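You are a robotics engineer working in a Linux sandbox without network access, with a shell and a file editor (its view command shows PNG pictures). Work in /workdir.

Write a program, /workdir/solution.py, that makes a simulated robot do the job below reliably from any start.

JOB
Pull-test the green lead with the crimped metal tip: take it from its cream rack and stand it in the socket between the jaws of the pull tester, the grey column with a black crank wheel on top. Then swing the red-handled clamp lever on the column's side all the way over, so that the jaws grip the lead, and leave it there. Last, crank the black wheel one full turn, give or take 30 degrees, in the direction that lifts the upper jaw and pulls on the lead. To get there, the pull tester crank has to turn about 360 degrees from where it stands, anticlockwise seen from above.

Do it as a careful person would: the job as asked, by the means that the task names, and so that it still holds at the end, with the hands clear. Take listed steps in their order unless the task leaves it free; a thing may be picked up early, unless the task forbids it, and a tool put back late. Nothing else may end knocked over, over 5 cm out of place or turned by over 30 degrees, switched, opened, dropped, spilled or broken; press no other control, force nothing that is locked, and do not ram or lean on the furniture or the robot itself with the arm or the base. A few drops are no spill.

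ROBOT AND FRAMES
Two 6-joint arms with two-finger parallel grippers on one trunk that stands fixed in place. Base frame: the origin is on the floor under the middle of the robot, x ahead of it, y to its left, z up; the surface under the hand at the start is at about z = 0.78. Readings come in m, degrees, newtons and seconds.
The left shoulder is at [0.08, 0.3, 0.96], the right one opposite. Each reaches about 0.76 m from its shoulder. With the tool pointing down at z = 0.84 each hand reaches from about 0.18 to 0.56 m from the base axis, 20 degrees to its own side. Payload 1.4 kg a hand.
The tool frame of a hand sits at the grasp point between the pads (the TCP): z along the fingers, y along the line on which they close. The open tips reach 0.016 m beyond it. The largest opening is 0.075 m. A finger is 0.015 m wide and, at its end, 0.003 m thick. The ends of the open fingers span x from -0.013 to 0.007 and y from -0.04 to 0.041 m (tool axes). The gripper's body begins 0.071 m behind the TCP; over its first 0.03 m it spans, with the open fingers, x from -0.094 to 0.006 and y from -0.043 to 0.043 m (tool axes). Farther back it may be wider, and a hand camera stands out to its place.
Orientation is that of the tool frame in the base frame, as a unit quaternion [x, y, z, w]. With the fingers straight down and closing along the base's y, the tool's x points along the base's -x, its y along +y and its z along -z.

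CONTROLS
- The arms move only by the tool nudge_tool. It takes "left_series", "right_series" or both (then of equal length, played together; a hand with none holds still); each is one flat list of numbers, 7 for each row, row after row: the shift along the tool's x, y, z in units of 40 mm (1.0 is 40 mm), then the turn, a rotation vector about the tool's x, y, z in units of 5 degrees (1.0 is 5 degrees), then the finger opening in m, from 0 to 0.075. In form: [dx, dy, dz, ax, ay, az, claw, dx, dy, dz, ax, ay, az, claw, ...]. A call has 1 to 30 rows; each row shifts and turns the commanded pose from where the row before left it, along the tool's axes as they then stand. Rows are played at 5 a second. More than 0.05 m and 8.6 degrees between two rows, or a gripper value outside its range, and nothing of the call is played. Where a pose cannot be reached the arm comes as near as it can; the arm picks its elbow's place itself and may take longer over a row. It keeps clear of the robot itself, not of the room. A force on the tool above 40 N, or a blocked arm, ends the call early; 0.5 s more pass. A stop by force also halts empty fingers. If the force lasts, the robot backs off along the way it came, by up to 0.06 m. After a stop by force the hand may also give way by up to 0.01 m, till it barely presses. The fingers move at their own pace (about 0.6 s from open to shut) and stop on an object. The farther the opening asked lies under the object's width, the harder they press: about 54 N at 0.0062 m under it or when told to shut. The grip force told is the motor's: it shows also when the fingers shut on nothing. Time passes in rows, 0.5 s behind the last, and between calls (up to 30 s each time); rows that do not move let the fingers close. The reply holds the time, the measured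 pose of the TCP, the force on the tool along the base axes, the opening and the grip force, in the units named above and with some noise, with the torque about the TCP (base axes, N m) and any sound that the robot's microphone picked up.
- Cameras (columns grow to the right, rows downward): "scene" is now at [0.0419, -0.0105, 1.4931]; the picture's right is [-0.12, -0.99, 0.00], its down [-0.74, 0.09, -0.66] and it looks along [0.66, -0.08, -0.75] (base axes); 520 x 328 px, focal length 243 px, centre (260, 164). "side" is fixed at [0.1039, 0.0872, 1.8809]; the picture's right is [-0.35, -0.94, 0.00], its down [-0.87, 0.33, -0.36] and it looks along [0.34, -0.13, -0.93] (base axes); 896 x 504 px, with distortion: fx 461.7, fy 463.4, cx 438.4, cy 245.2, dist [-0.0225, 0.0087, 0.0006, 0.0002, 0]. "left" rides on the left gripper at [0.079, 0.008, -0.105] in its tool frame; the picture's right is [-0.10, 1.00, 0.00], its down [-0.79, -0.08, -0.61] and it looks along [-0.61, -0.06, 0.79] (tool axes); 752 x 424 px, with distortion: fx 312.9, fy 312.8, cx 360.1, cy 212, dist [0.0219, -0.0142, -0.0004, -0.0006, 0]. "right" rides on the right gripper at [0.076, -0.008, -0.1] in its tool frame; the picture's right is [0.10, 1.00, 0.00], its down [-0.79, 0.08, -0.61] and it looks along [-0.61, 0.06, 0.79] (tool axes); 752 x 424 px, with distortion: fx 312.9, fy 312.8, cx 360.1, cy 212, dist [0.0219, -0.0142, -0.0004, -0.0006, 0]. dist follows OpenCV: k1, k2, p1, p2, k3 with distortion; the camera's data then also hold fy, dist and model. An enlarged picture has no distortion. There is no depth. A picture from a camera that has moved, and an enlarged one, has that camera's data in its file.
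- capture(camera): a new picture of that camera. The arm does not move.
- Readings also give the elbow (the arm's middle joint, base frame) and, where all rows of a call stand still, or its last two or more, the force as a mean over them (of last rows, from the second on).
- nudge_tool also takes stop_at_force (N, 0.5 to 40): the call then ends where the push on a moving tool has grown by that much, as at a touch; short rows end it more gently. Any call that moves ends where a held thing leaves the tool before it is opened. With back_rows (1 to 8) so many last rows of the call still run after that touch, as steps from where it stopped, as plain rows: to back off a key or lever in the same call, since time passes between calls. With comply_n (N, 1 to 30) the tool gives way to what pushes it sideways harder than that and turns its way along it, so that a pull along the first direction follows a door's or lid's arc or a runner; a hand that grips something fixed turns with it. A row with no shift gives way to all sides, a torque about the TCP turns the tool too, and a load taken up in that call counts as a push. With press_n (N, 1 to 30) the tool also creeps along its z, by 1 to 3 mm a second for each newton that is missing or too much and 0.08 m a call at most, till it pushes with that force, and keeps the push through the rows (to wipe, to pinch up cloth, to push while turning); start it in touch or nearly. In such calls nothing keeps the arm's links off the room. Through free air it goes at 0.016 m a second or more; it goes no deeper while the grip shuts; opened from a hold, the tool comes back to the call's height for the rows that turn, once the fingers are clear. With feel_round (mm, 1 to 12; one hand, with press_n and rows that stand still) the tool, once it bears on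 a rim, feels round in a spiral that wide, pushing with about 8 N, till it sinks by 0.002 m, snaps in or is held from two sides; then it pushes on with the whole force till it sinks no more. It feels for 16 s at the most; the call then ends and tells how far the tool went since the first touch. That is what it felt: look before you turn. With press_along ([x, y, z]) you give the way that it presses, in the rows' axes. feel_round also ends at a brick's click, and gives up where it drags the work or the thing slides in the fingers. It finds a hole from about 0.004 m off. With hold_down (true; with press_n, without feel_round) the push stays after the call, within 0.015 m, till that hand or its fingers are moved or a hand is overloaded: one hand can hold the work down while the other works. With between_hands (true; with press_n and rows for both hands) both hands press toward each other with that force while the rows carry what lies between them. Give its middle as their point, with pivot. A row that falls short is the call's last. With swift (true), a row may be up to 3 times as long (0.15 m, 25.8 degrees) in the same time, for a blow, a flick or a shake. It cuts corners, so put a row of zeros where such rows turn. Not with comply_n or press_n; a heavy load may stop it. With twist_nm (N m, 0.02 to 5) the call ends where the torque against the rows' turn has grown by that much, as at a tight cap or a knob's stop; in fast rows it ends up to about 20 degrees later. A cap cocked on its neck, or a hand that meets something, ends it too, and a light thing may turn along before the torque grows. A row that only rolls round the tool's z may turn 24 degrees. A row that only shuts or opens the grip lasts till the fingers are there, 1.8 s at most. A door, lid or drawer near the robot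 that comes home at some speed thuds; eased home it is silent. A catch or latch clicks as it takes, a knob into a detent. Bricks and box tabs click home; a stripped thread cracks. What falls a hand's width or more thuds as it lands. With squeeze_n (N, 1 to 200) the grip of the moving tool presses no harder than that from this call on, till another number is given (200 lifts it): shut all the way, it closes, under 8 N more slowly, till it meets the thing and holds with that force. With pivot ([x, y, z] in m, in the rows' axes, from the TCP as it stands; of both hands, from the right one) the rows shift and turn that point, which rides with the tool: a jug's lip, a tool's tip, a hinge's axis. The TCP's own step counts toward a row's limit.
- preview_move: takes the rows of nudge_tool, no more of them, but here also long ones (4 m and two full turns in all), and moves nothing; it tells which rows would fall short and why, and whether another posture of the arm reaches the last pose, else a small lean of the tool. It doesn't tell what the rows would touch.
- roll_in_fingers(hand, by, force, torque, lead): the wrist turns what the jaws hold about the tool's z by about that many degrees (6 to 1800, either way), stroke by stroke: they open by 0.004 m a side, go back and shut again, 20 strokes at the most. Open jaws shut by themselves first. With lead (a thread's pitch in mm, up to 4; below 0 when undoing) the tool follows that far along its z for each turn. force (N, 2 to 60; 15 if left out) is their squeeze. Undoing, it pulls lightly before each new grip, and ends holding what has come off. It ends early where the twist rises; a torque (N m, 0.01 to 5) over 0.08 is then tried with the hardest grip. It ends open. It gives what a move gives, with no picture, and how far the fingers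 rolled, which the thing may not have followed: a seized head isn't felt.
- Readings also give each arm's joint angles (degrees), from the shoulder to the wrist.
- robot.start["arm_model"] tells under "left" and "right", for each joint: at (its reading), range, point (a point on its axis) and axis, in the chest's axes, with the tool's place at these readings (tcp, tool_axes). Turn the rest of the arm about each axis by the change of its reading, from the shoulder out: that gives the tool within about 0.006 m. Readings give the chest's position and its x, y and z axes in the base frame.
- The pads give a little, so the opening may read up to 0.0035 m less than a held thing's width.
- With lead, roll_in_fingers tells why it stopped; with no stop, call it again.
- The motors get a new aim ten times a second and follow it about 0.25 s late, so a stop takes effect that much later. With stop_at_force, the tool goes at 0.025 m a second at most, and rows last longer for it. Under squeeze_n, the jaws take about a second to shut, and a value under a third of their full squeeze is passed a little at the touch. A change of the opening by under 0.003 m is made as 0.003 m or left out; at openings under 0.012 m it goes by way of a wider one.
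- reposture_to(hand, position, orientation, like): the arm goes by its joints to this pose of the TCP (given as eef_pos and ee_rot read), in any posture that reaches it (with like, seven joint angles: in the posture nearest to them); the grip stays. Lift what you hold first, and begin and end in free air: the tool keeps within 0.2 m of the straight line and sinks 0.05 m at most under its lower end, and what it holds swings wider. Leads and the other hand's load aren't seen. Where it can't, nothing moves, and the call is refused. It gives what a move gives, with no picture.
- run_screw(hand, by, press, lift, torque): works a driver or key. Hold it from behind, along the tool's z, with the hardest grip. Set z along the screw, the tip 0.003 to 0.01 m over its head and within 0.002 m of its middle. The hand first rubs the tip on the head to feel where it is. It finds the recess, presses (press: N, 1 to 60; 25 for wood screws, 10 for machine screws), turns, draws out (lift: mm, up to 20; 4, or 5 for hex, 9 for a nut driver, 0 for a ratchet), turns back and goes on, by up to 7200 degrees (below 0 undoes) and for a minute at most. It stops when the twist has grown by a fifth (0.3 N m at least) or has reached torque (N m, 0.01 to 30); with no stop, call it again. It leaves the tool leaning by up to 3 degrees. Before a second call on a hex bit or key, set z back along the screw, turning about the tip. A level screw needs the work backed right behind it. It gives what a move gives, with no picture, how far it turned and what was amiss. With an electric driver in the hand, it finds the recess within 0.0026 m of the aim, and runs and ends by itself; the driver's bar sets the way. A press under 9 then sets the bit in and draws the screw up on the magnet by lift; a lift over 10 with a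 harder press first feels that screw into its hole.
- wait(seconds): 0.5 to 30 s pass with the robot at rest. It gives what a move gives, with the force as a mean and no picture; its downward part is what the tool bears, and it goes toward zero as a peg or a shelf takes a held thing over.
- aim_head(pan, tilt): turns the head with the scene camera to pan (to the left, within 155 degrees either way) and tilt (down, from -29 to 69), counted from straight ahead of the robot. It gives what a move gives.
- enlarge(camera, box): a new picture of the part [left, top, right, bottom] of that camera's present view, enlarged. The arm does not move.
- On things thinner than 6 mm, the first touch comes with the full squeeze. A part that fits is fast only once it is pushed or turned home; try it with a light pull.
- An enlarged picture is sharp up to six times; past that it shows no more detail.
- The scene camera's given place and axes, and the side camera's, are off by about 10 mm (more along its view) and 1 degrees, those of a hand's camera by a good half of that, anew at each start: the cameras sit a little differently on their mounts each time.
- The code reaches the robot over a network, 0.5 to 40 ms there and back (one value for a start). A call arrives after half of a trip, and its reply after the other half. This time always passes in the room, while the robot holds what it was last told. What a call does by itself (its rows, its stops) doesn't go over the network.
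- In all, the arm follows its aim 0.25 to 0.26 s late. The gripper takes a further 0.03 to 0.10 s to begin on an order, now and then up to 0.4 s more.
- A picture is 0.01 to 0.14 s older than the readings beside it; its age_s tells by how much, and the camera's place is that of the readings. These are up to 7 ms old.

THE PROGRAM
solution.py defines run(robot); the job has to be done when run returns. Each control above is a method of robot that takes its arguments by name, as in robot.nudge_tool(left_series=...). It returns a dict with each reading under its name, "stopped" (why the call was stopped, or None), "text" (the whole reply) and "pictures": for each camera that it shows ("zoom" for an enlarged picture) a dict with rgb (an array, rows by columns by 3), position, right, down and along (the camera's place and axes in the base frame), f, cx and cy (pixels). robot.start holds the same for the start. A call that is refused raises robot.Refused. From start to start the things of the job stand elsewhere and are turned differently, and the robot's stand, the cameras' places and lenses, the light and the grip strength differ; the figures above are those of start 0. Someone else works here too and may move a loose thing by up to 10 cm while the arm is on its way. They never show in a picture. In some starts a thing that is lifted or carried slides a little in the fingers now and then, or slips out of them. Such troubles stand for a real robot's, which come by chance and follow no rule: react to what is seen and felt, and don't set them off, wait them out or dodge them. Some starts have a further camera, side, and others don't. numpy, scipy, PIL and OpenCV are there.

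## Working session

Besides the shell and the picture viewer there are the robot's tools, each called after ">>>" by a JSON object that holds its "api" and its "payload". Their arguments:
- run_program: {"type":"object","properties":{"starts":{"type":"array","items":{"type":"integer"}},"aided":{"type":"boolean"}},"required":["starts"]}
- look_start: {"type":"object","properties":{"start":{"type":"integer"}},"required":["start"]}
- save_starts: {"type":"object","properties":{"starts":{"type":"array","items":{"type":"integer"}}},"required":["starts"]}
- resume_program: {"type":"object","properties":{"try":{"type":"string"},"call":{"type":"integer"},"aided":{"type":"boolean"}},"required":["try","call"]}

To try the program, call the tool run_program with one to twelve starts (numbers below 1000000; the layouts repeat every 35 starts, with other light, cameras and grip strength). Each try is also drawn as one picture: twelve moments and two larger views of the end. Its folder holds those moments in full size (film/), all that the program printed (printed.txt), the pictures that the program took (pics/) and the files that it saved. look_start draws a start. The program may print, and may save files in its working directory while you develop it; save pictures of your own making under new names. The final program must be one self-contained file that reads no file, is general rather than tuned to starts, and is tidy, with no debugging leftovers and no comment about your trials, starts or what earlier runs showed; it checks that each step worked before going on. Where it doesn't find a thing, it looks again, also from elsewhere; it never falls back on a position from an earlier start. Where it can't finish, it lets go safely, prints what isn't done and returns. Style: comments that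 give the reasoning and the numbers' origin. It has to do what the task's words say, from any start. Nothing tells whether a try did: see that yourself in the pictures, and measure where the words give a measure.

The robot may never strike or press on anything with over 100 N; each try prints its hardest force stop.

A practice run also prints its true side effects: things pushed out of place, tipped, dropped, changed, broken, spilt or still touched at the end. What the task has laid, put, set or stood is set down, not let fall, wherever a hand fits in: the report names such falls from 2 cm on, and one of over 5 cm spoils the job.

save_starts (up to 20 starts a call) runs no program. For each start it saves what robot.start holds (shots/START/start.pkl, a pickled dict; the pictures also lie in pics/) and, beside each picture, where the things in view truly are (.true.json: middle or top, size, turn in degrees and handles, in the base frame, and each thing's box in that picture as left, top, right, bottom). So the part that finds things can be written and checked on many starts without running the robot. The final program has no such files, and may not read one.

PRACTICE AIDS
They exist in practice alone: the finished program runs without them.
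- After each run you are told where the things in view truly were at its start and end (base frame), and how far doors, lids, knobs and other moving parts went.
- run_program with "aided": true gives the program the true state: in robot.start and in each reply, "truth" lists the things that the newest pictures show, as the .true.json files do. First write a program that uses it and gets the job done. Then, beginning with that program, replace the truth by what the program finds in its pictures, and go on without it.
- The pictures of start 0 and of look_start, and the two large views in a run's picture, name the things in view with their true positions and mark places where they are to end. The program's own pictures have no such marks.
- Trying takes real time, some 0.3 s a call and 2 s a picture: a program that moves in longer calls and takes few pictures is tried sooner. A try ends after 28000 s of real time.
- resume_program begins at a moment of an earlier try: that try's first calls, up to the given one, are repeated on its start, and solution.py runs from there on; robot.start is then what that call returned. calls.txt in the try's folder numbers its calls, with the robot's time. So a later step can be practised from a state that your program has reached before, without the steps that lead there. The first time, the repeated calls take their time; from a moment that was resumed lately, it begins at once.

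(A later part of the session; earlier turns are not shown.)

```bash
cd /workdir; cat > summ.py <<'E'
import json,glob,pickle,os
for s in sorted(os.listdir('shots'),key=int):
    try: d=pickle.load(open(f'shots/{s}/start.pkl','rb'))
    except Exception as e: print(s,'none'); continue
    th={}
    for f in glob.glob(f'shots/{s}/pics/*.true.json'):
        for t in json.load(open(f))['things']:
            th[(t['name'],tuple(t.get('centre',t.get('top'))))]=t
    print('==',s,list(d['pictures']),d['left_eef_pos'],d['right_eef_pos'],d['head pan, tilt'],d['chest position'],d['pictures']['scene']['rgb'].shape,d['pictures']['scene']['f'],d['pictures']['left']['f'])
    for k,t in sorted(th.items()):
        if any(w in k[0] for w in ['socket','clamp','crank']): print('   ',{a:b for a,b in t.items() if a not in('box','moves','size')})
    print('    leads',[(k[1],t['yaw']) for k,t in sorted(th.items()) if 'crimped' in k[0]])
    print('    others',[(k[0],k[1]) for k,t in sorted(th.items()) if not any(w in k[0] for w in ['socket','clamp','crank','crimped',' lead'])])
E
python3 summ.py
```

```text
== 0 ['scene', 'right', 'left', 'side'] [0.3017, 0.3002, 0.8861] [0.306, -0.2987, 0.8844] [-6.8, 48.4] [0.0001, 0.0001, 0.96] (328, 520, 3) 242.7 312.9
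    {'name': 'pull tester clamp lever', 'centre': [0.541, 0.106, 0.91], 'handles': [[0.534, 0.132, 0.91]], 'axis': [0.0, 0.0, 1.0], 'pivot': [0.55, 0.07, 0.91], 'now': 0.0, 'shut_open': [0.0, 70.0]}
    {'name': 'pull tester crank', 'centre': [0.605, 0.015, 1.032], 'handles': [[0.605, -0.025, 1.067]], 'axis': [0.0, 0.0, 1.0], 'pivot': [0.605, 0.02, 1.022], 'now': -0.0, 'shut_open': [0.0, 360.0]}
    {'name': 'pull tester lead socket', 'top': [0.51, 0.02, 0.8], 'yaw': -90.0}
    leads [((0.267, -0.16, 0.847), 180.0), ((0.267, -0.12, 0.847), 180.0), ((0.267, -0.08, 0.847), 180.0), ((0.267, -0.04, 0.847), -180.0)]
    others [('crimping machine power switch', (0.468, 0.407, 0.84)), ('crimping machine start button', (0.471, 0.349, 0.843)), ('lead rack', (0.33, 0.5, 0.804)), ('parts bin', (0.33, -0.33, 0.802)), ('pull tester zero button', (0.471, -0.195, 0.843)), ('terminal reel', (0.33, 0.22, 0.791))]
== 1 ['scene', 'right', 'left', 'side'] [0.397, 0.3025, 0.8853] [0.3936, -0.2996, 0.8847] [0.7, 54.4] [-0.0, -0.0001, 0.96] (328, 520, 3) 218.3 312.9
    {'name': 'pull tester clamp lever', 'centre': [0.591, 0.106, 0.91], 'handles': [[0.584, 0.132, 0.91]], 'axis': [0.0, 0.0, 1.0], 'pivot': [0.6, 0.07, 0.91], 'now': 0.0, 'shut_open': [0.0, 70.0]}
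    {'name': 'pull tester crank', 'centre': [0.655, 0.015, 1.032], 'handles': [[0.655, -0.025, 1.067]], 'axis': [0.0, 0.0, 1.0], 'pivot': [0.655, 0.02, 1.022], 'now': -0.0, 'shut_open': [0.0, 360.0]}
    {'name': 'pull tester lead socket', 'top': [0.56, 0.02, 0.8], 'yaw': -90.0}
    leads [((0.38, -0.046, 0.847), 180.0), ((0.38, 0.074, 0.847), -180.0), ((0.38, 0.114, 0.847), 180.0)]
    others [('crimping machine start button', (0.521, 0.349, 0.843)), ('lead rack', (0.38, 0.5, 0.804)), ('parts bin', (0.38, -0.33, 0.802)), ('pull tester power switch', (0.518, -0.137, 0.84)), ('pull tester zero button', (0.521, -0.195, 0.843)), ('terminal reel', (0.38, 0.22, 0.791))]
== 2 ['scene', 'right', 'left', 'side'] [0.3049, 0.3008, 0.8844] [0.3038, -0.2985, 0.8842] [-5.4, 50.6] [-0.0003, 0.0002, 0.9602] (328, 520, 3) 268.3 312.9
    {'name': 'pull tester clamp lever', 'centre': [0.541, 0.106, 0.91], 'handles': [[0.534, 0.132, 0.91]], 'axis': [0.0, 0.0, 1.0], 'pivot': [0.55, 0.07, 0.91], 'now': 0.0, 'shut_open': [0.0, 70.0]}
    {'name': 'pull tester crank', 'centre': [0.605, 0.015, 1.032], 'handles': [[0.605, -0.025, 1.067]], 'axis': [0.0, 0.0, 1.0], 'pivot': [0.605, 0.02, 1.022], 'now': -0.0, 'shut_open': [0.0, 360.0]}
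    {'name': 'pull tester lead socket', 'top': [0.51, 0.02, 0.8], 'yaw': -90.0}
    leads [((0.38, -0.16, 0.847), 180.0), ((0.38, -0.12, 0.847), 180.0), ((0.38, -0.08, 0.847), 180.0), ((0.38, -0.04, 0.847), -180.0)]
    others [('crimping machine start button', (0.471, 0.349, 0.843)), ('lead rack', (0.33, 0.5, 0.804)), ('parts bin', (0.33, -0.33, 0.802)), ('pull tester power switch', (0.468, -0.137, 0.84)), ('pull tester zero button', (0.471, -0.195, 0.843)), ('terminal reel', (0.33, 0.22, 0.791))]
== 3 ['scene', 'right', 'left', 'side'] [0.3082, 0.2979, 0.8855] [0.3056, -0.301, 0.8844] [-14.2, 47.6] [-0.0, 0.0001, 0.96] (328, 520, 3) 227.6 312.9
    {'name': 'pull tester clamp lever', 'centre': [0.541, 0.106, 0.91], 'handles': [[0.534, 0.132, 0.91]], 'axis': [0.0, 0.0, 1.0], 'pivot': [0.55, 0.07, 0.91], 'now': 0.0, 'shut_open': [0.0, 70.0]}
    {'name': 'pull tester crank', 'centre': [0.605, 0.015, 1.032], 'handles': [[0.605, -0.025, 1.067]], 'axis': [0.0, 0.0, 1.0], 'pivot': [0.605, 0.02, 1.022], 'now': -0.0, 'shut_open': [0.0, 360.0]}
    {'name': 'pull tester lead socket', 'top': [0.51, 0.02, 0.8], 'yaw': -90.0}
    leads [((0.274, -0.16, 0.847), 180.0), ((0.274, -0.12, 0.847), 180.0), ((0.274, -0.08, 0.847), 180.0)]
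    others [('crimping machine power switch', (0.468, 0.407, 0.84)), ('crimping machine start button', (0.471, 0.349, 0.843)), ('lead rack', (0.33, 0.5, 0.804)), ('parts bin', (0.33, -0.33, 0.802)), ('pull tester power switch', (0.468, -0.137, 0.84)), ('pull tester zero button', (0.471, -0.195, 0.843)), ('terminal reel', (0.33, 0.22, 0.791))]
== 4 ['scene', 'right', 'left', 'side'] [0.3981, 0.2994, 0.885] [0.3973, -0.3026, 0.8843] [14.7, 51.9] [0.0001, -0.0002, 0.9601] (328, 520, 3) 228.5 312.9
    {'name': 'pull tester clamp lever', 'centre': [0.591, 0.156, 0.91], 'handles': [[0.584, 0.182, 0.91]], 'axis': [0.0, 0.0, 1.0], 'pivot': [0.6, 0.12, 0.91], 'now': 0.0, 'shut_open': [0.0, 70.0]}
    {'name': 'pull tester crank', 'centre': [0.655, 0.065, 1.032], 'handles': [[0.655, 0.025, 1.067]], 'axis': [0.0, 0.0, 1.0], 'pivot': [0.655, 0.07, 1.022], 'now': -0.0, 'shut_open': [0.0, 360.0]}
    {'name': 'pull tester lead socket', 'top': [0.56, 0.07, 0.8], 'yaw': -90.0}
    leads [((0.38, -0.142, 0.847), 180.0), ((0.38, -0.102, 0.847), 180.0), ((0.38, -0.062, 0.847), 180.0), ((0.38, -0.022, 0.847), -180.0)]
    others [('crimping machine power switch', (0.518, 0.457, 0.84)), ('parts bin', (0.38, -0.28, 0.802)), ('pull tester power switch', (0.518, -0.087, 0.84)), ('pull tester zero button', (0.521, -0.145, 0.843)), ('terminal reel', (0.38, 0.27, 0.791))]
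== 5 ['scene', 'right', 'left', 'side'] [0.3058, 0.3006, 0.8852] [0.3986, -0.303, 0.8844] [6.2, 44.6] [0.0001, 0.0, 0.96] (328, 520, 3) 224.9 312.9
    {'name': 'pull tester clamp lever', 'centre': [0.541, 0.156, 0.91], 'handles': [[0.534, 0.182, 0.91]], 'axis': [0.0, 0.0, 1.0], 'pivot': [0.55, 0.12, 0.91], 'now': 0.0, 'shut_open': [0.0, 70.0]}
    {'name': 'pull tester crank', 'centre': [0.605, 0.065, 1.032], 'handles': [[0.605, 0.025, 1.067]], 'axis': [0.0, 0.0, 1.0], 'pivot': [0.605, 0.07, 1.022], 'now': -0.0, 'shut_open': [0.0, 360.0]}
    {'name': 'pull tester lead socket', 'top': [0.51, 0.07, 0.8], 'yaw': -90.0}
    leads [((0.33, 0.043, 0.847), 180.0), ((0.33, 0.083, 0.847), 180.0), ((0.33, 0.123, 0.847), -180.0), ((0.33, 0.163, 0.847), 180.0)]
    others [('crimping machine power switch', (0.468, 0.457, 0.84)), ('lead rack', (0.33, 0.083, 0.804)), ('parts bin', (0.33, -0.28, 0.802)), ('pull tester power switch', (0.468, -0.087, 0.84)), ('pull tester zero button', (0.471, -0.145, 0.843)), ('terminal reel', (0.33, 0.27, 0.791))]
== 6 ['scene', 'right', 'left', 'side'] [0.3061, 0.2999, 0.8848] [0.3067, -0.2997, 0.8842] [0.1, 54.4] [-0.0001, -0.0, 0.96] (328, 520, 3) 225.3 312.9
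    {'name': 'pull tester clamp lever', 'centre': [0.541, 0.106, 0.91], 'handles': [[0.534, 0.132, 0.91]], 'axis': [0.0, 0.0, 1.0], 'pivot': [0.55, 0.07, 0.91], 'now': 0.0, 'shut_open': [0.0, 70.0]}
    {'name': 'pull tester crank', 'centre': [0.605, 0.015, 1.032], 'handles': [[0.605, -0.025, 1.067]], 'axis': [0.0, 0.0, 1.0], 'pivot': [0.605, 0.02, 1.022], 'now': -0.0, 'shut_open': [0.0, 360.0]}
    {'name': 'pull tester lead socket', 'top': [0.51, 0.02, 0.8], 'yaw': -90.0}
    leads [((0.402, -0.16, 0.847), 180.0), ((0.402, -0.12, 0.847), 180.0), ((0.402, -0.08, 0.847), 180.0), ((0.402, -0.04, 0.847), -180.0)]
    others [('crimping machine start button', (0.471, 0.349, 0.843)), ('lead rack', (0.33, 0.5, 0.804)), ('parts bin', (0.33, -0.33, 0.802)), ('pull tester power switch', (0.468, -0.137, 0.84)), ('pull tester zero button', (0.471, -0.195, 0.843)), ('terminal reel', (0.33, 0.22, 0.791))]
== 7 ['scene', 'right', 'left', 'side'] [0.3058, 0.3, 0.8857] [0.307, -0.3022, 0.8845] [-15.8, 49.6] [0.0, 0.0001, 0.9598] (328, 520, 3) 242.3 312.9
    {'name': 'pull tester clamp lever', 'centre': [0.541, 0.106, 0.91], 'handles': [[0.534, 0.132, 0.91]], 'axis': [0.0, 0.0, 1.0], 'pivot': [0.55, 0.07, 0.91], 'now': 0.0, 'shut_open': [0.0, 70.0]}
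    {'name': 'pull tester crank', 'centre': [0.605, 0.015, 1.032], 'handles': [[0.605, -0.025, 1.067]], 'axis': [0.0, 0.0, 1.0], 'pivot': [0.605, 0.02, 1.022], 'now': -0.0, 'shut_open': [0.0, 360.0]}
    {'name': 'pull tester lead socket', 'top': [0.51, 0.02, 0.8], 'yaw': -90.0}
    leads [((0.393, -0.16, 0.847), 180.0), ((0.393, -0.12, 0.847), 180.0), ((0.393, -0.04, 0.847), -180.0)]
    others [('crimping machine power switch', (0.468, 0.407, 0.84)), ('crimping machine start button', (0.471, 0.349, 0.843)), ('lead rack', (0.33, 0.5, 0.804)), ('parts bin', (0.33, -0.33, 0.802)), ('pull tester power switch', (0.468, -0.137, 0.84)), ('pull tester zero button', (0.471, -0.195, 0.843)), ('terminal reel', (0.33, 0.22, 0.791))]
== 9 ['scene', 'right', 'left', 'side'] [0.3067, 0.3, 0.885] [0.3059, -0.3029, 0.8844] [-5.7, 47.1] [-0.0001, 0.0001, 0.96] (328, 520, 3) 256.0 312.9
    {'name': 'pull tester clamp lever', 'centre': [0.541, 0.106, 0.91], 'handles': [[0.534, 0.132, 0.91]], 'axis': [0.0, 0.0, 1.0], 'pivot': [0.55, 0.07, 0.91], 'now': 0.0, 'shut_open': [0.0, 70.0]}
    {'name': 'pull tester crank', 'centre': [0.605, 0.015, 1.032], 'handles': [[0.605, -0.025, 1.067]], 'axis': [0.0, 0.0, 1.0], 'pivot': [0.605, 0.02, 1.022], 'now': -0.0, 'shut_open': [0.0, 360.0]}
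    {'name': 'pull tester lead socket', 'top': [0.51, 0.02, 0.8], 'yaw': -90.0}
    leads [((0.403, -0.16, 0.847), 180.0), ((0.403, -0.12, 0.847), 180.0), ((0.403, -0.04, 0.847), -180.0)]
    others [('crimping machine start button', (0.471, 0.349, 0.843)), ('lead rack', (0.33, 0.5, 0.804)), ('parts bin', (0.33, -0.33, 0.802)), ('pull tester power switch', (0.468, -0.137, 0.84)), ('pull tester zero button', (0.471, -0.195, 0.843)), ('terminal reel', (0.33, 0.22, 0.791))]
== 10 ['scene', 'right', 'left', 'side'] [0.3974, 0.2994, 0.8858] [0.398, -0.3022, 0.8845] [18.2, 45.1] [-0.0, -0.0001, 0.9598] (328, 520, 3) 268.4 312.9
    {'name': 'pull tester clamp lever', 'centre': [0.591, 0.156, 0.91], 'handles': [[0.584, 0.182, 0.91]], 'axis': [0.0, 0.0, 1.0], 'pivot': [0.6, 0.12, 0.91], 'now': 0.0, 'shut_open': [0.0, 70.0]}
    {'name': 'pull tester crank', 'centre': [0.655, 0.065, 1.032], 'handles': [[0.655, 0.025, 1.067]], 'axis': [0.0, 0.0, 1.0], 'pivot': [0.655, 0.07, 1.022], 'now': -0.0, 'shut_open': [0.0, 360.0]}
    {'name': 'pull tester lead socket', 'top': [0.56, 0.07, 0.8], 'yaw': -90.0}
    leads [((0.462, -0.11, 0.847), 180.0), ((0.462, -0.07, 0.847), 180.0), ((0.462, 0.01, 0.847), -180.0), ((0.462, 0.05, 0.847), 180.0)]
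    others [('crimping machine power switch', (0.518, 0.457, 0.84)), ('lead rack', (0.38, -0.55, 0.804)), ('parts bin', (0.38, -0.28, 0.802)), ('pull tester power switch', (0.518, -0.087, 0.84)), ('pull tester zero button', (0.521, -0.145, 0.843)), ('terminal reel', (0.38, 0.27, 0.791))]
== 11 ['scene', 'right', 'left', 'side'] [0.3981, 0.301, 0.8849] [0.3966, -0.3028, 0.8842] [18.0, 42.9] [0.0001, -0.0, 0.9601] (328, 520, 3) 218.5 312.9
    {'name': 'pull tester clamp lever', 'centre': [0.591, 0.156, 0.91], 'handles': [[0.584, 0.182, 0.91]], 'axis': [0.0, 0.0, 1.0], 'pivot': [0.6, 0.12, 0.91], 'now': 0.0, 'shut_open': [0.0, 70.0]}
    {'name': 'pull tester crank', 'centre': [0.655, 0.065, 1.032], 'handles': [[0.655, 0.025, 1.067]], 'axis': [0.0, 0.0, 1.0], 'pivot': [0.655, 0.07, 1.022], 'now': -0.0, 'shut_open': [0.0, 360.0]}
    {'name': 'pull tester lead socket', 'top': [0.56, 0.07, 0.8], 'yaw': -90.0}
    leads [((0.428, -0.11, 0.847), 180.0), ((0.428, -0.07, 0.847), 180.0), ((0.428, 0.01, 0.847), -180.0), ((0.428, 0.05, 0.847), 180.0)]
    others [('crimping machine power switch', (0.518, 0.457, 0.84)), ('parts bin', (0.38, -0.28, 0.802)), ('pull tester power switch', (0.518, -0.087, 0.84)), ('pull tester zero button', (0.521, -0.145, 0.843)), ('terminal reel', (0.38, 0.27, 0.791))]
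== 14 ['scene', 'right', 'left', 'side'] [0.3066, 0.2998, 0.8842] [0.3082, -0.2989, 0.8845] [-9.0, 48.8] [-0.0001, 0.0001, 0.9601] (328, 520, 3) 227.6 312.9
    {'name': 'pull tester clamp lever', 'centre': [0.541, 0.106, 0.91], 'handles': [[0.534, 0.132, 0.91]], 'axis': [0.0, 0.0, 1.0], 'pivot': [0.55, 0.07, 0.91], 'now': 0.0, 'shut_open': [0.0, 70.0]}
    {'name': 'pull tester crank', 'centre': [0.605, 0.015, 1.032], 'handles': [[0.605, -0.025, 1.067]], 'axis': [0.0, 0.0, 1.0], 'pivot': [0.605, 0.02, 1.022], 'now': -0.0, 'shut_open': [0.0, 360.0]}
    {'name': 'pull tester lead socket', 'top': [0.51, 0.02, 0.8], 'yaw': -90.0}
    leads [((0.394, -0.16, 0.847), 180.0), ((0.394, -0.12, 0.847), 180.0), ((0.394, -0.08, 0.847), 180.0), ((0.394, -0.04, 0.847), -180.0)]
    others [('crimping machine start button', (0.471, 0.349, 0.843)), ('lead rack', (0.33, 0.5, 0.804)), ('parts bin', (0.33, -0.33, 0.802)), ('pull tester power switch', (0.468, -0.137, 0.84)), ('pull tester zero button', (0.471, -0.195, 0.843)), ('terminal reel', (0.33, 0.22, 0.791))]
== 15 ['scene', 'right', 'left', 'side'] [0.3064, 0.3004, 0.8844] [0.3047, -0.2982, 0.8841] [-14.0, 54.8] [0.0, 0.0, 0.9601] (328, 520, 3) 267.5 312.9
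    {'name': 'pull tester clamp lever', 'centre': [0.541, 0.106, 0.91], 'handles': [[0.534, 0.132, 0.91]], 'axis': [0.0, 0.0, 1.0], 'pivot': [0.55, 0.07, 0.91], 'now': 0.0, 'shut_open': [0.0, 70.0]}
    {'name': 'pull tester crank', 'centre': [0.605, 0.015, 1.032], 'handles': [[0.605, -0.025, 1.067]], 'axis': [0.0, 0.0, 1.0], 'pivot': [0.605, 0.02, 1.022], 'now': -0.0, 'shut_open': [0.0, 360.0]}
    {'name': 'pull tester lead socket', 'top': [0.51, 0.02, 0.8], 'yaw': -90.0}
    leads [((0.33, -0.126, 0.847), 180.0), ((0.33, -0.086, 0.847), 180.0), ((0.33, -0.006, 0.847), -180.0)]
    others [('crimping machine power switch', (0.468, 0.407, 0.84)), ('crimping machine start button', (0.471, 0.349, 0.843)), ('lead rack', (0.33, 0.5, 0.804)), ('parts bin', (0.33, -0.33, 0.802)), ('pull tester power switch', (0.468, -0.137, 0.84)), ('pull tester zero button', (0.471, -0.195, 0.843)), ('terminal reel', (0.33, 0.22, 0.791))]
== 16 ['scene', 'right', 'left', 'side'] [0.3973, 0.3004, 0.8851] [0.3967, -0.3029, 0.8844] [18.9, 49.1] [0.0001, -0.0, 0.96] (328, 520, 3) 236.4 312.9
    {'name': 'pull tester clamp lever', 'centre': [0.591, 0.156, 0.91], 'handles': [[0.584, 0.182, 0.91]], 'axis': [0.0, 0.0, 1.0], 'pivot': [0.6, 0.12, 0.91], 'now': 0.0, 'shut_open': [0.0, 70.0]}
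    {'name': 'pull tester crank', 'centre': [0.655, 0.065, 1.032], 'handles': [[0.655, 0.025, 1.067]], 'axis': [0.0, 0.0, 1.0], 'pivot': [0.655, 0.07, 1.022], 'now': -0.0, 'shut_open': [0.0, 360.0]}
    {'name': 'pull tester lead socket', 'top': [0.56, 0.07, 0.8], 'yaw': -90.0}
    leads [((0.46, -0.11, 0.847), 180.0), ((0.46, -0.07, 0.847), 180.0), ((0.46, 0.01, 0.847), -180.0)]
    others [('crimping machine power switch', (0.518, 0.457, 0.84)), ('parts bin', (0.38, -0.28, 0.802)), ('pull tester power switch', (0.518, -0.087, 0.84)), ('pull tester zero button', (0.521, -0.145, 0.843)), ('terminal reel', (0.38, 0.27, 0.791))]
== 18 ['scene', 'right', 'left', 'side'] [0.3974, 0.3009, 0.8857] [0.3975, -0.3026, 0.8848] [-0.3, 48.7] [0.0002, 0.0, 0.96] (328, 520, 3) 243.8 312.9
    {'name': 'pull tester clamp lever', 'centre': [0.591, 0.156, 0.91], 'handles': [[0.584, 0.182, 0.91]], 'axis': [0.0, 0.0, 1.0], 'pivot': [0.6, 0.12, 0.91], 'now': 0.0, 'shut_open': [0.0, 70.0]}
    {'name': 'pull tester crank', 'centre': [0.655, 0.065, 1.032], 'handles': [[0.655, 0.025, 1.067]], 'axis': [0.0, 0.0, 1.0], 'pivot': [0.655, 0.07, 1.022], 'now': -0.0, 'shut_open': [0.0, 360.0]}
    {'name': 'pull tester lead socket', 'top': [0.56, 0.07, 0.8], 'yaw': -90.0}
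    leads [((0.38, -0.07, 0.847), 180.0), ((0.38, 0.05, 0.847), -180.0), ((0.38, 0.09, 0.847), 180.0)]
    others [('crimping machine power switch', (0.518, 0.457, 0.84)), ('lead rack', (0.38, -0.55, 0.804)), ('lead rack', (0.38, 0.55, 0.804)), ('parts bin', (0.38, -0.28, 0.802)), ('pull tester power switch', (0.518, -0.087, 0.84)), ('pull tester zero button', (0.521, -0.145, 0.843)), ('terminal reel', (0.38, 0.27, 0.791))]
== 19 ['scene', 'right', 'left', 'side'] [0.3987, 0.3029, 0.8853] [0.3977, -0.2978, 0.8842] [16.7, 52.1] [-0.0, 0.0001, 0.96] (328, 520, 3) 222.4 312.9
    {'name': 'pull tester clamp lever', 'centre': [0.641, 0.106, 0.91], 'handles': [[0.634, 0.132, 0.91]], 'axis': [0.0, 0.0, 1.0], 'pivot': [0.65, 0.07, 0.91], 'now': 0.0, 'shut_open': [0.0, 70.0]}
    {'name': 'pull tester crank', 'centre': [0.705, 0.015, 1.032], 'handles': [[0.705, -0.025, 1.067]], 'axis': [0.0, 0.0, 1.0], 'pivot': [0.705, 0.02, 1.022], 'now': -0.0, 'shut_open': [0.0, 360.0]}
    {'name': 'pull tester lead socket', 'top': [0.61, 0.02, 0.8], 'yaw': -90.0}
    leads [((0.43, -0.125, 0.847), 180.0), ((0.43, -0.085, 0.847), 180.0), ((0.43, -0.005, 0.847), -180.0)]
    others [('crimping machine power switch', (0.568, 0.407, 0.84)), ('crimping machine start button', (0.571, 0.349, 0.843)), ('lead rack', (0.43, 0.5, 0.804)), ('parts bin', (0.43, -0.33, 0.802)), ('pull tester power switch', (0.568, -0.137, 0.84)), ('pull tester zero button', (0.571, -0.195, 0.843)), ('terminal reel', (0.43, 0.22, 0.791))]
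== 20 ['scene', 'right', 'left', 'side'] [0.3082, 0.2995, 0.8857] [0.3069, -0.2982, 0.8845] [-10.9, 48.1] [0.0001, 0.0001, 0.9599] (328, 520, 3) 259.0 312.9
    {'name': 'pull tester clamp lever', 'centre': [0.541, 0.106, 0.91], 'handles': [[0.534, 0.132, 0.91]], 'axis': [0.0, 0.0, 1.0], 'pivot': [0.55, 0.07, 0.91], 'now': 0.0, 'shut_open': [0.0, 70.0]}
    {'name': 'pull tester crank', 'centre': [0.605, 0.015, 1.032], 'handles': [[0.605, -0.025, 1.067]], 'axis': [0.0, 0.0, 1.0], 'pivot': [0.605, 0.02, 1.022], 'now': -0.0, 'shut_open': [0.0, 360.0]}
    {'name': 'pull tester lead socket', 'top': [0.51, 0.02, 0.8], 'yaw': -90.0}
    leads [((0.369, -0.16, 0.847), 180.0), ((0.369, -0.12, 0.847), 180.0), ((0.369, -0.08, 0.847), 180.0), ((0.369, -0.04, 0.847), -180.0)]
    others [('crimping machine start button', (0.471, 0.349, 0.843)), ('lead rack', (0.33, 0.5, 0.804)), ('parts bin', (0.33, -0.33, 0.802)), ('pull tester power switch', (0.468, -0.137, 0.84)), ('pull tester zero button', (0.471, -0.195, 0.843)), ('terminal reel', (0.33, 0.22, 0.791))]
== 21 ['scene', 'right', 'left', 'side'] [0.3088, 0.3007, 0.8857] [0.3061, -0.2994, 0.8844] [-14.1, 51.4] [0.0, -0.0001, 0.9601] (328, 520, 3) 247.5 312.9
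    {'name': 'pull tester clamp lever', 'centre': [0.541, 0.106, 0.91], 'handles': [[0.534, 0.132, 0.91]], 'axis': [0.0, 0.0, 1.0], 'pivot': [0.55, 0.07, 0.91], 'now': 0.0, 'shut_open': [0.0, 70.0]}
    {'name': 'pull tester crank', 'centre': [0.605, 0.015, 1.032], 'handles': [[0.605, -0.025, 1.067]], 'axis': [0.0, 0.0, 1.0], 'pivot': [0.605, 0.02, 1.022], 'now': -0.0, 'shut_open': [0.0, 360.0]}
    {'name': 'pull tester lead socket', 'top': [0.51, 0.02, 0.8], 'yaw': -90.0}
    leads [((0.33, -0.109, 0.847), 180.0), ((0.33, -0.069, 0.847), 180.0), ((0.33, 0.011, 0.847), -180.0)]
    others [('crimping machine start button', (0.471, 0.349, 0.843)), ('lead rack', (0.33, 0.5, 0.804)), ('parts bin', (0.33, -0.33, 0.802)), ('pull tester power switch', (0.468, -0.137, 0.84)), ('pull tester zero button', (0.471, -0.195, 0.843)), ('terminal reel', (0.33, 0.22, 0.791))]
== 23 ['scene', 'right', 'left', 'side'] [0.307, 0.2986, 0.8845] [0.396, -0.2997, 0.8842] [7.4, 49.9] [0.0, 0.0001, 0.96] (328, 520, 3) 218.7 312.9
    {'name': 'pull tester clamp lever', 'centre': [0.491, 0.156, 0.91], 'handles': [[0.484, 0.182, 0.91]], 'axis': [0.0, 0.0, 1.0], 'pivot': [0.5, 0.12, 0.91], 'now': 0.0, 'shut_open': [0.0, 70.0]}
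    {'name': 'pull tester crank', 'centre': [0.555, 0.065, 1.032], 'handles': [[0.555, 0.025, 1.067]], 'axis': [0.0, 0.0, 1.0], 'pivot': [0.555, 0.07, 1.022], 'now': -0.0, 'shut_open': [0.0, 360.0]}
    {'name': 'pull tester lead socket', 'top': [0.46, 0.07, 0.8], 'yaw': -90.0}
    leads [((0.221, -0.11, 0.847), 180.0), ((0.221, 0.01, 0.847), -180.0), ((0.221, 0.05, 0.847), 180.0)]
    others [('crimping machine power switch', (0.418, 0.457, 0.84)), ('lead rack', (0.28, 0.55, 0.804)), ('parts bin', (0.28, -0.28, 0.802)), ('pull tester lower jaw', (0.461, 0.092, 0.859)), ('pull tester power switch', (0.418, -0.087, 0.84)), ('pull tester upper jaw', (0.461, 0.092, 0.907)), ('pull tester zero button', (0.421, -0.145, 0.843)), ('terminal reel', (0.28, 0.27, 0.791))]
== 24 ['scene', 'right', 'left', 'side'] [0.3081, 0.3003, 0.8851] [0.3058, -0.3021, 0.8847] [-12.0, 51.6] [-0.0, 0.0001, 0.9601] (328, 520, 3) 248.3 312.9
    {'name': 'pull tester clamp lever', 'centre': [0.491, 0.106, 0.91], 'handles': [[0.484, 0.132, 0.91]], 'axis': [0.0, 0.0, 1.0], 'pivot': [0.5, 0.07, 0.91], 'now': 0.0, 'shut_open': [0.0, 70.0]}
    {'name': 'pull tester crank', 'centre': [0.555, 0.015, 1.032], 'handles': [[0.555, -0.025, 1.067]], 'axis': [0.0, 0.0, 1.0], 'pivot': [0.555, 0.02, 1.022], 'now': -0.0, 'shut_open': [0.0, 360.0]}
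    {'name': 'pull tester lead socket', 'top': [0.46, 0.02, 0.8], 'yaw': -90.0}
    leads [((0.28, -0.075, 0.847), 180.0), ((0.28, 0.045, 0.847), -180.0), ((0.28, 0.085, 0.847), 180.0)]
    others [('crimping machine start button', (0.421, 0.349, 0.843)), ('lead rack', (0.28, 0.5, 0.804)), ('parts bin', (0.28, -0.33, 0.802)), ('pull tester power switch', (0.418, -0.137, 0.84)), ('pull tester zero button', (0.421, -0.195, 0.843)), ('terminal reel', (0.28, 0.22, 0.791))]
== 26 ['scene', 'right', 'left', 'side'] [0.3973, 0.3008, 0.8852] [0.3975, -0.3025, 0.8845] [0.1, 42.3] [-0.0001, 0.0001, 0.96] (328, 520, 3) 224.6 312.9
    {'name': 'pull tester clamp lever', 'centre': [0.591, 0.106, 0.91], 'handles': [[0.584, 0.132, 0.91]], 'axis': [0.0, 0.0, 1.0], 'pivot': [0.6, 0.07, 0.91], 'now': 0.0, 'shut_open': [0.0, 70.0]}
    {'name': 'pull tester crank', 'centre': [0.655, 0.015, 1.032], 'handles': [[0.655, -0.025, 1.067]], 'axis': [0.0, 0.0, 1.0], 'pivot': [0.655, 0.02, 1.022], 'now': -0.0, 'shut_open': [0.0, 360.0]}
    {'name': 'pull tester lead socket', 'top': [0.56, 0.02, 0.8], 'yaw': -90.0}
    leads [((0.38, 0.06, 0.847), -180.0), ((0.38, 0.1, 0.847), 180.0)]
    others [('crimping machine power switch', (0.518, 0.407, 0.84)), ('crimping machine start button', (0.521, 0.349, 0.843)), ('lead rack', (0.38, 0.5, 0.804)), ('parts bin', (0.38, -0.33, 0.802)), ('pull tester power switch', (0.518, -0.137, 0.84)), ('pull tester zero button', (0.521, -0.195, 0.843)), ('terminal reel', (0.38, 0.22, 0.791))]
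== 27 ['scene', 'right', 'left', 'side'] [0.3958, 0.2997, 0.8872] [0.3971, -0.3007, 0.8846] [2.2, 47.7] [0.0, 0.0001, 0.96] (328, 520, 3) 229.0 312.9
    {'name': 'pull tester clamp lever', 'centre': [0.591, 0.156, 0.91], 'handles': [[0.584, 0.182, 0.91]], 'axis': [0.0, 0.0, 1.0], 'pivot': [0.6, 0.12, 0.91], 'now': 0.0, 'shut_open': [0.0, 70.0]}
    {'name': 'pull tester crank', 'centre': [0.655, 0.065, 1.032], 'handles': [[0.655, 0.025, 1.067]], 'axis': [0.0, 0.0, 1.0], 'pivot': [0.655, 0.07, 1.022], 'now': -0.0, 'shut_open': [0.0, 360.0]}
    {'name': 'pull tester lead socket', 'top': [0.56, 0.07, 0.8], 'yaw': -90.0}
    leads [((0.338, -0.11, 0.847), 180.0), ((0.338, -0.07, 0.847), 180.0), ((0.338, 0.01, 0.847), -180.0), ((0.338, 0.05, 0.847), 180.0)]
    others [('crimping machine power switch', (0.518, 0.457, 0.84)), ('parts bin', (0.38, -0.28, 0.802)), ('pull tester power switch', (0.518, -0.087, 0.84)), ('pull tester zero button', (0.521, -0.145, 0.843)), ('terminal reel', (0.38, 0.27, 0.791))]
== 33 ['scene', 'right', 'left', 'side'] [0.3069, 0.3019, 0.8846] [0.3034, -0.2982, 0.8846] [15.8, 55.1] [0.0, -0.0, 0.96] (328, 520, 3) 238.5 312.9
    {'name': 'pull tester clamp lever', 'centre': [0.541, 0.106, 0.91], 'handles': [[0.534, 0.132, 0.91]], 'axis': [0.0, 0.0, 1.0], 'pivot': [0.55, 0.07, 0.91], 'now': 0.0, 'shut_open': [0.0, 70.0]}
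    {'name': 'pull tester crank', 'centre': [0.605, 0.015, 1.032], 'handles': [[0.605, -0.025, 1.067]], 'axis': [0.0, 0.0, 1.0], 'pivot': [0.605, 0.02, 1.022], 'now': -0.0, 'shut_open': [0.0, 360.0]}
    {'name': 'pull tester lead socket', 'top': [0.51, 0.02, 0.8], 'yaw': -90.0}
    leads [((0.33, -0.119, 0.847), 180.0), ((0.33, -0.079, 0.847), 180.0), ((0.33, 0.001, 0.847), -180.0)]
    others [('crimping machine power switch', (0.468, 0.407, 0.84)), ('crimping machine start button', (0.471, 0.349, 0.843)), ('lead rack', (0.33, 0.5, 0.804)), ('parts bin', (0.33, -0.33, 0.802)), ('pull tester power switch', (0.468, -0.137, 0.84)), ('pull tester zero button', (0.471, -0.195, 0.843)), ('terminal reel', (0.33, 0.22, 0.791))]
== 34 ['scene', 'right', 'left', 'side'] [0.306, 0.2995, 0.8843] [0.306, -0.2995, 0.8843] [18.8, 53.0] [-0.0001, -0.0002, 0.9601] (328, 520, 3) 199.0 312.9
    {'name': 'pull tester clamp lever', 'centre': [0.541, 0.106, 0.91], 'handles': [[0.534, 0.132, 0.91]], 'axis': [0.0, 0.0, 1.0], 'pivot': [0.55, 0.07, 0.91], 'now': 0.0, 'shut_open': [0.0, 70.0]}
    {'name': 'pull tester crank', 'centre': [0.605, 0.015, 1.032], 'handles': [[0.605, -0.025, 1.067]], 'axis': [0.0, 0.0, 1.0], 'pivot': [0.605, 0.02, 1.022], 'now': -0.0, 'shut_open': [0.0, 360.0]}
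    {'name': 'pull tester lead socket', 'top': [0.51, 0.02, 0.8], 'yaw': -90.0}
    leads [((0.33, -0.06, 0.847), 180.0), ((0.33, 0.06, 0.847), -180.0), ((0.33, 0.1, 0.847), 180.0)]
    others [('crimping machine start button', (0.471, 0.349, 0.843)), ('lead rack', (0.33, 0.5, 0.804)), ('parts bin', (0.33, -0.33, 0.802)), ('pull tester power switch', (0.468, -0.136, 0.84)), ('pull tester zero button', (0.471, -0.195, 0.843)), ('terminal reel', (0.33, 0.22, 0.791))]
== 43 ['scene', 'right', 'left', 'side'] [0.3972, 0.299, 0.8852] [0.3968, -0.3028, 0.8841] [17.1, 43.6] [0.0001, 0.0001, 0.9599] (328, 520, 3) 217.9 312.9
    {'name': 'pull tester clamp lever', 'centre': [0.591, 0.156, 0.91], 'handles': [[0.584, 0.182, 0.91]], 'axis': [0.0, 0.0, 1.0], 'pivot': [0.6, 0.12, 0.91], 'now': 0.0, 'shut_open': [0.0, 70.0]}
    {'name': 'pull tester crank', 'centre': [0.655, 0.065, 1.032], 'handles': [[0.655, 0.025, 1.067]], 'axis': [0.0, 0.0, 1.0], 'pivot': [0.655, 0.07, 1.022], 'now': -0.0, 'shut_open': [0.0, 360.0]}
    {'name': 'pull tester lead socket', 'top': [0.56, 0.07, 0.8], 'yaw': -90.0}
    leads [((0.38, 0.118, 0.847), 180.0)]
    others [('crimping machine power switch', (0.518, 0.457, 0.84)), ('lead rack', (0.38, -0.55, 0.804)), ('parts bin', (0.38, -0.28, 0.802)), ('pull tester power switch', (0.518, -0.087, 0.84)), ('pull tester upper jaw', (0.561, 0.092, 0.907)), ('pull tester zero button', (0.521, -0.145, 0.843)), ('terminal reel', (0.38, 0.27, 0.791))]
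== 47 ['scene', 'right', 'left', 'side'] [0.3063, 0.2996, 0.8844] [0.3065, -0.2983, 0.8842] [-6.0, 43.8] [0.0001, 0.0001, 0.96] (328, 520, 3) 197.6 312.9
    {'name': 'pull tester clamp lever', 'centre': [0.541, 0.106, 0.91], 'handles': [[0.534, 0.132, 0.91]], 'axis': [0.0, 0.0, 1.0], 'pivot': [0.55, 0.07, 0.91], 'now': 0.0, 'shut_open': [0.0, 70.0]}
    {'name': 'pull tester crank', 'centre': [0.605, 0.015, 1.032], 'handles': [[0.605, -0.025, 1.067]], 'axis': [0.0, 0.0, 1.0], 'pivot': [0.605, 0.02, 1.022], 'now': -0.0, 'shut_open': [0.0, 360.0]}
    {'name': 'pull tester lead socket', 'top': [0.51, 0.02, 0.8], 'yaw': -90.0}
    leads [((0.409, -0.16, 0.847), 180.0), ((0.409, -0.12, 0.847), 180.0), ((0.409, -0.08, 0.847), 180.0), ((0.409, -0.04, 0.847), -180.0)]
    others [('crimping machine start button', (0.471, 0.349, 0.843)), ('lead rack', (0.33, 0.5, 0.804)), ('parts bin', (0.33, -0.33, 0.802)), ('pull tester power switch', (0.468, -0.137, 0.84)), ('pull tester zero button', (0.471, -0.195, 0.843)), ('terminal reel', (0.33, 0.22, 0.791))]
== 52 ['scene', 'right', 'left', 'side'] [0.307, 0.3, 0.8853] [0.3072, -0.3, 0.8845] [-3.9, 56.3] [0.0, -0.0001, 0.96] (328, 520, 3) 193.7 312.9
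    {'name': 'pull tester clamp lever', 'centre': [0.491, 0.056, 0.91], 'handles': [[0.484, 0.082, 0.91]], 'axis': [0.0, 0.0, 1.0], 'pivot': [0.5, 0.02, 0.91], 'now': 0.0, 'shut_open': [0.0, 70.0]}
    {'name': 'pull tester crank', 'centre': [0.555, -0.035, 1.032], 'handles': [[0.555, -0.075, 1.067]], 'axis': [0.0, 0.0, 1.0], 'pivot': [0.555, -0.03, 1.022], 'now': -0.0, 'shut_open': [0.0, 360.0]}
    {'name': 'pull tester lead socket', 'top': [0.46, -0.03, 0.8], 'yaw': -90.0}
    leads [((0.32, -0.21, 0.847), 180.0), ((0.32, -0.17, 0.847), 180.0), ((0.32, -0.13, 0.847), 180.0), ((0.32, -0.09, 0.847), -180.0)]
    others [('crimping machine power switch', (0.418, 0.357, 0.84)), ('crimping machine start button', (0.421, 0.299, 0.843)), ('lead rack', (0.28, 0.45, 0.804)), ('parts bin', (0.28, -0.38, 0.802)), ('pull tester power switch', (0.418, -0.187, 0.84)), ('pull tester zero button', (0.421, -0.245, 0.843)), ('terminal reel', (0.28, 0.17, 0.791))]
```

```bash
cd /workdir; cat > solution.py <<'E'
import numpy as np, json
from PIL import Image
def proj(p,X):
    d=np.array(X)-p['position']
    return p['cx']+p['f']*d@p['right']/(d@p['along']), p['cy']+p['f']*d@p['down']/(d@p['along'])
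def run(robot):
    s=robot.start
    print(json.dumps(s['truth']))
    T={t['name']:t for t in s['truth']} if isinstance(s['truth'],list) else {t['name']:t for t in s['truth']['things']}
    S=np.array(T['pull tester lead socket']['top'])
    for cam,w in (('scene',50),('side',70)):
        u,v=proj(s['pictures'][cam],S+[0.04,0,0.12])
        r=robot.enlarge(camera=cam,box=[int(u-w),int(v-w),int(u+w),int(v+w)])
        print(r['text'],{k:(a if k!='rgb' else a.shape) for k,a in r['pictures']['zoom'].items()})
        u,v=proj(s['pictures'][cam],T['crimped lead']['centre'])
        r=robot.enlarge(camera=cam,box=[int(u-w*1.3),int(v-w*.7),int(u+w*1.3),int(v+w*.7)])
    r=robot.aim_head(pan=0,tilt=55)
    print(r['text'],r['pictures'].keys())
    r=robot.nudge_tool(left_series=[0,0,-1,0,0,0,0.075]*4)
    print(r['text'],r['pictures'].keys(),r.keys())
    r=robot.preview_move(left_series=[-5,-3,0,0,-18,0,0.075])
    print(r)
    r=robot.wait(seconds=0.5)
    print(r)
    r=robot.capture(camera='left')
    print(r['text'],r['pictures'].keys(),r.keys())
E
python3 - <<'E'
from PIL import Image
import os
ss=[1,4,10,19,23,43,52,26,34]
W=Image.new('RGB',(520*3,328*3))
for i,s in enumerate(ss): W.paste(Image.open(f'/workdir/shots/{s}/pics/000_scene.png'),(520*(i%3),328*(i//3)))
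W.save('/tmp/m.png')
E
```

```text
(no output)
```

>>> {"api": "run_program", "payload": {"starts": [0], "aided": true}}

```text
start 0: the program ran to its end; ended at 4 s after 9 calls; force stops 0; side effects: puller clamp was not taken as far as it goes; picture: runs/004_start0/film.png
truly, at the start (base frame, m): crimped lead middle [0.267, -0.04, 0.847], turned -180.0 degrees; pull tester lead socket top [0.51, 0.02, 0.8], turned -90.0 degrees; pull tester clamp lever middle [0.541, 0.106, 0.91], turned to 0.0 degrees (shut 0.0, open 70.0); pull tester crank middle [0.605, 0.015, 1.032], turned to -0.0 degrees (shut 0.0, open 360.0); parts bin middle [0.33, -0.33, 0.802], turned -90.0 degrees; terminal reel middle [0.33, 0.22, 0.791], turned -1.0 degrees; bare lead middle [0.33, 0.42, 0.847], turned 0.0 degrees; crimped lead middle [0.267, -0.16, 0.847], turned 180.0 degrees; crimping machine start button middle [0.471, 0.349, 0.843], slid to -0.0 (shut 0.0, open 0.004); crimped lead middle [0.267, -0.12, 0.847], turned 180.0 degrees; pull tester zero button middle [0.471, -0.195, 0.843], slid to -0.0 (shut 0.0, open 0.004); crimping machine power switch middle [0.468, 0.407, 0.84], turned to -0.0 degrees (shut 0.0, open 90.0); bare lead middle [0.33, 0.5, 0.847], turned 0.0 degrees; lead rack middle [0.33, 0.5, 0.804], turned -90.0 degrees; sleeved lead middle [0.33, -0.52, 0.847], turned 0.0 degrees; crimped lead middle [0.267, -0.08, 0.847], turned 180.0 degrees
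truly, at the end (base frame, m): crimped lead middle [0.267, -0.04, 0.847], turned -180.0 degrees; pull tester lead socket top [0.51, 0.02, 0.8], turned -90.0 degrees; pull tester clamp lever middle [0.541, 0.106, 0.91], turned to 0.0 degrees (shut 0.0, open 70.0); pull tester crank middle [0.605, 0.015, 1.032], turned to -0.0 degrees (shut 0.0, open 360.0); parts bin middle [0.33, -0.33, 0.802], turned -90.0 degrees; crimped lead middle [0.267, -0.16, 0.847], turned 180.0 degrees; crimped lead middle [0.267, -0.12, 0.847], turned 180.0 degrees; pull tester zero button middle [0.471, -0.195, 0.843], slid to -0.0 (shut 0.0, open 0.004); bare lead middle [0.33, 0.42, 0.847], turned 0.0 degrees; sleeved lead middle [0.33, -0.52, 0.847], turned 0.0 degrees; crimped lead middle [0.267, -0.08, 0.847], turned 180.0 degrees; pull tester power switch middle [0.468, -0.137, 0.84], turned to -0.0 degrees (shut 0.0, open 90.0); lead rack middle [0.267, -0.08, 0.804], turned 90.0 degrees; terminal reel middle [0.33, 0.22, 0.791], turned -1.0 degrees; crimping machine start button middle [0.471, 0.349, 0.843], slid to -0.0 (shut 0.0, open 0.004); sleeved lead middle [0.33, -0.56, 0.847], turned 0.0 degrees
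truly, parts that move: pull tester clamp lever turns from 0 (shut) to 70 (open) degrees: 0 at the start, 0 to 0 on the way, 0 at the end; pull tester crank turns from 0 (shut) to 360 (open) degrees: -0 at the start, -0 to -0 on the way, -0 at the end; crimping machine start button slides from 0 (shut) to 4 (open) mm: -0 at the start, -0 to -0 on the way, -0 at the end; pull tester zero button slides from 0 (shut) to 4 (open) mm: -0 at the start, -0 to -0 on the way, -0 at the end; crimping machine power switch turns from 0 (shut) to 90 (open) degrees: -0 at the start, -0 to -0 on the way, -0 at the end; pull tester power switch turns from 0 (shut) to 90 (open) degrees: -0 at the start, -0 to -0 on the way, -0 at the end
 tester lead socket', 'top': [0.51, 0.02, 0.8], 'size': [0.009, 0.009], 'yaw': -90.0}, {'name': 'pull tester clamp lever', 'centre': [0.541, 0.106, 0.91], 'handles': [[0.534, 0.132, 0.91]], 'moves': 'turns', 'axis': [0.0, 0.0, 1.0], 'pivot': [0.55, 0.07, 0.91], 'now': 0.0, 'shut_open': [0.0, 70.0]}, {'name': 'pull tester crank', 'centre': [0.605, 0.015, 1.032], 'handles': [[0.605, -0.025, 1.067]], 'moves': 'turns', 'axis': [0.0, 0.0, 1.0], 'pivot': [0.605, 0.02, 1.022], 'now': -0.0, 'shut_open': [0.0, 360.0]}, {'name': 'parts bin', 'centre': [0.33, -0.33, 0.802], 'size': [0.18, 0.12, 0.045], 'yaw': -90.0, 'tilt': 0, 'foot_top_z': [0.78, 0.825]}, {'name': 'crimped lead', 'centre': [0.267, -0.16, 0.847], 'size': [0.005, 0.005, 0.118], 'yaw': 180.0, 'tilt': 0, 'foot_top_z': [0.788, 0.906]}, {'name': 'crimped lead', 'centre': [0.267, -0.12, 0.847], 'size': [0.005, 0.005, 0.118], 'yaw': 180.0, 'tilt': 0, 'foot_top_z': [0.788, 0.906]}, {'name': 'pull tester zero button', 'centre': [0.471, -0.195, 0.843], 'handles': [[0.467, -0.195, 0.843]], 'moves': 'slides',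 'axis': [1.0, 0.0, 0.0], 'now': -0.0, 'shut_open': [0.0, 0.004]}, {'name': 'bare lead', 'centre': [0.33, 0.42, 0.847], 'size': [0.005, 0.005, 0.118], 'yaw': 0.0, 'tilt': 0, 'foot_top_z': [0.788, 0.906]}, {'name': 'sleeved lead', 'centre': [0.33, -0.52, 0.847], 'size': [0.005, 0.005, 0.118], 'yaw': 0.0, 'tilt': 0, 'foot_top_z': [0.788, 0.906]}, {'name': 'crimped lead', 'centre': [0.267, -0.08, 0.847], 'size': [0.005, 0.005, 0.118], 'yaw': 180.0, 'tilt': 0, 'foot_top_z': [0.788, 0.906]}, {'name': 'pull tester power switch', 'centre': [0.468, -0.137, 0.84], 'handles': [[0.462, -0.137, 0.84]], 'moves': 'turns', 'axis': [1.0, 0.0, 0.0], 'pivot': [0.48, -0.137, 0.84], 'now': -0.0, 'shut_open': [0.0, 90.0]}, {'name': 'lead rack', 'centre': [0.267, -0.08, 0.804], 'size': [0.2, 0.06, 0.048], 'yaw': 90.0, 'tilt': 0, 'foot_top_z': [0.78, 0.828]}, {'name': 'terminal reel', 'centre': [0.33, 0.22, 0.791], 'size': [0.12, 0.12, 0.022], 'yaw': -1.0, 'tilt': 0, 'foot_top_z': [0.78, 0.802]}, {'name': 'crimping machine start button', 'centre': [0.471, 0.349, 0.843], 'handles': [[0.467, 0.349, 0.843]], 'moves': 'slides', 'axis': [1.0, 0.0, 0.0], 'now': -0.0, 'shut_open': [0.0, 0.004]}, {'name': 'sleeved lead', 'centre': [0.33, -0.56, 0.847], 'size': [0.005, 0.005, 0.118], 'yaw': 0.0, 'tilt': 0, 'foot_top_z': [0.788, 0.906]}], 'pictures': {}}
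taken dict_keys(['left']) dict_keys(['stopped', 'text', 'taken', 'truth', 'pictures'])
```

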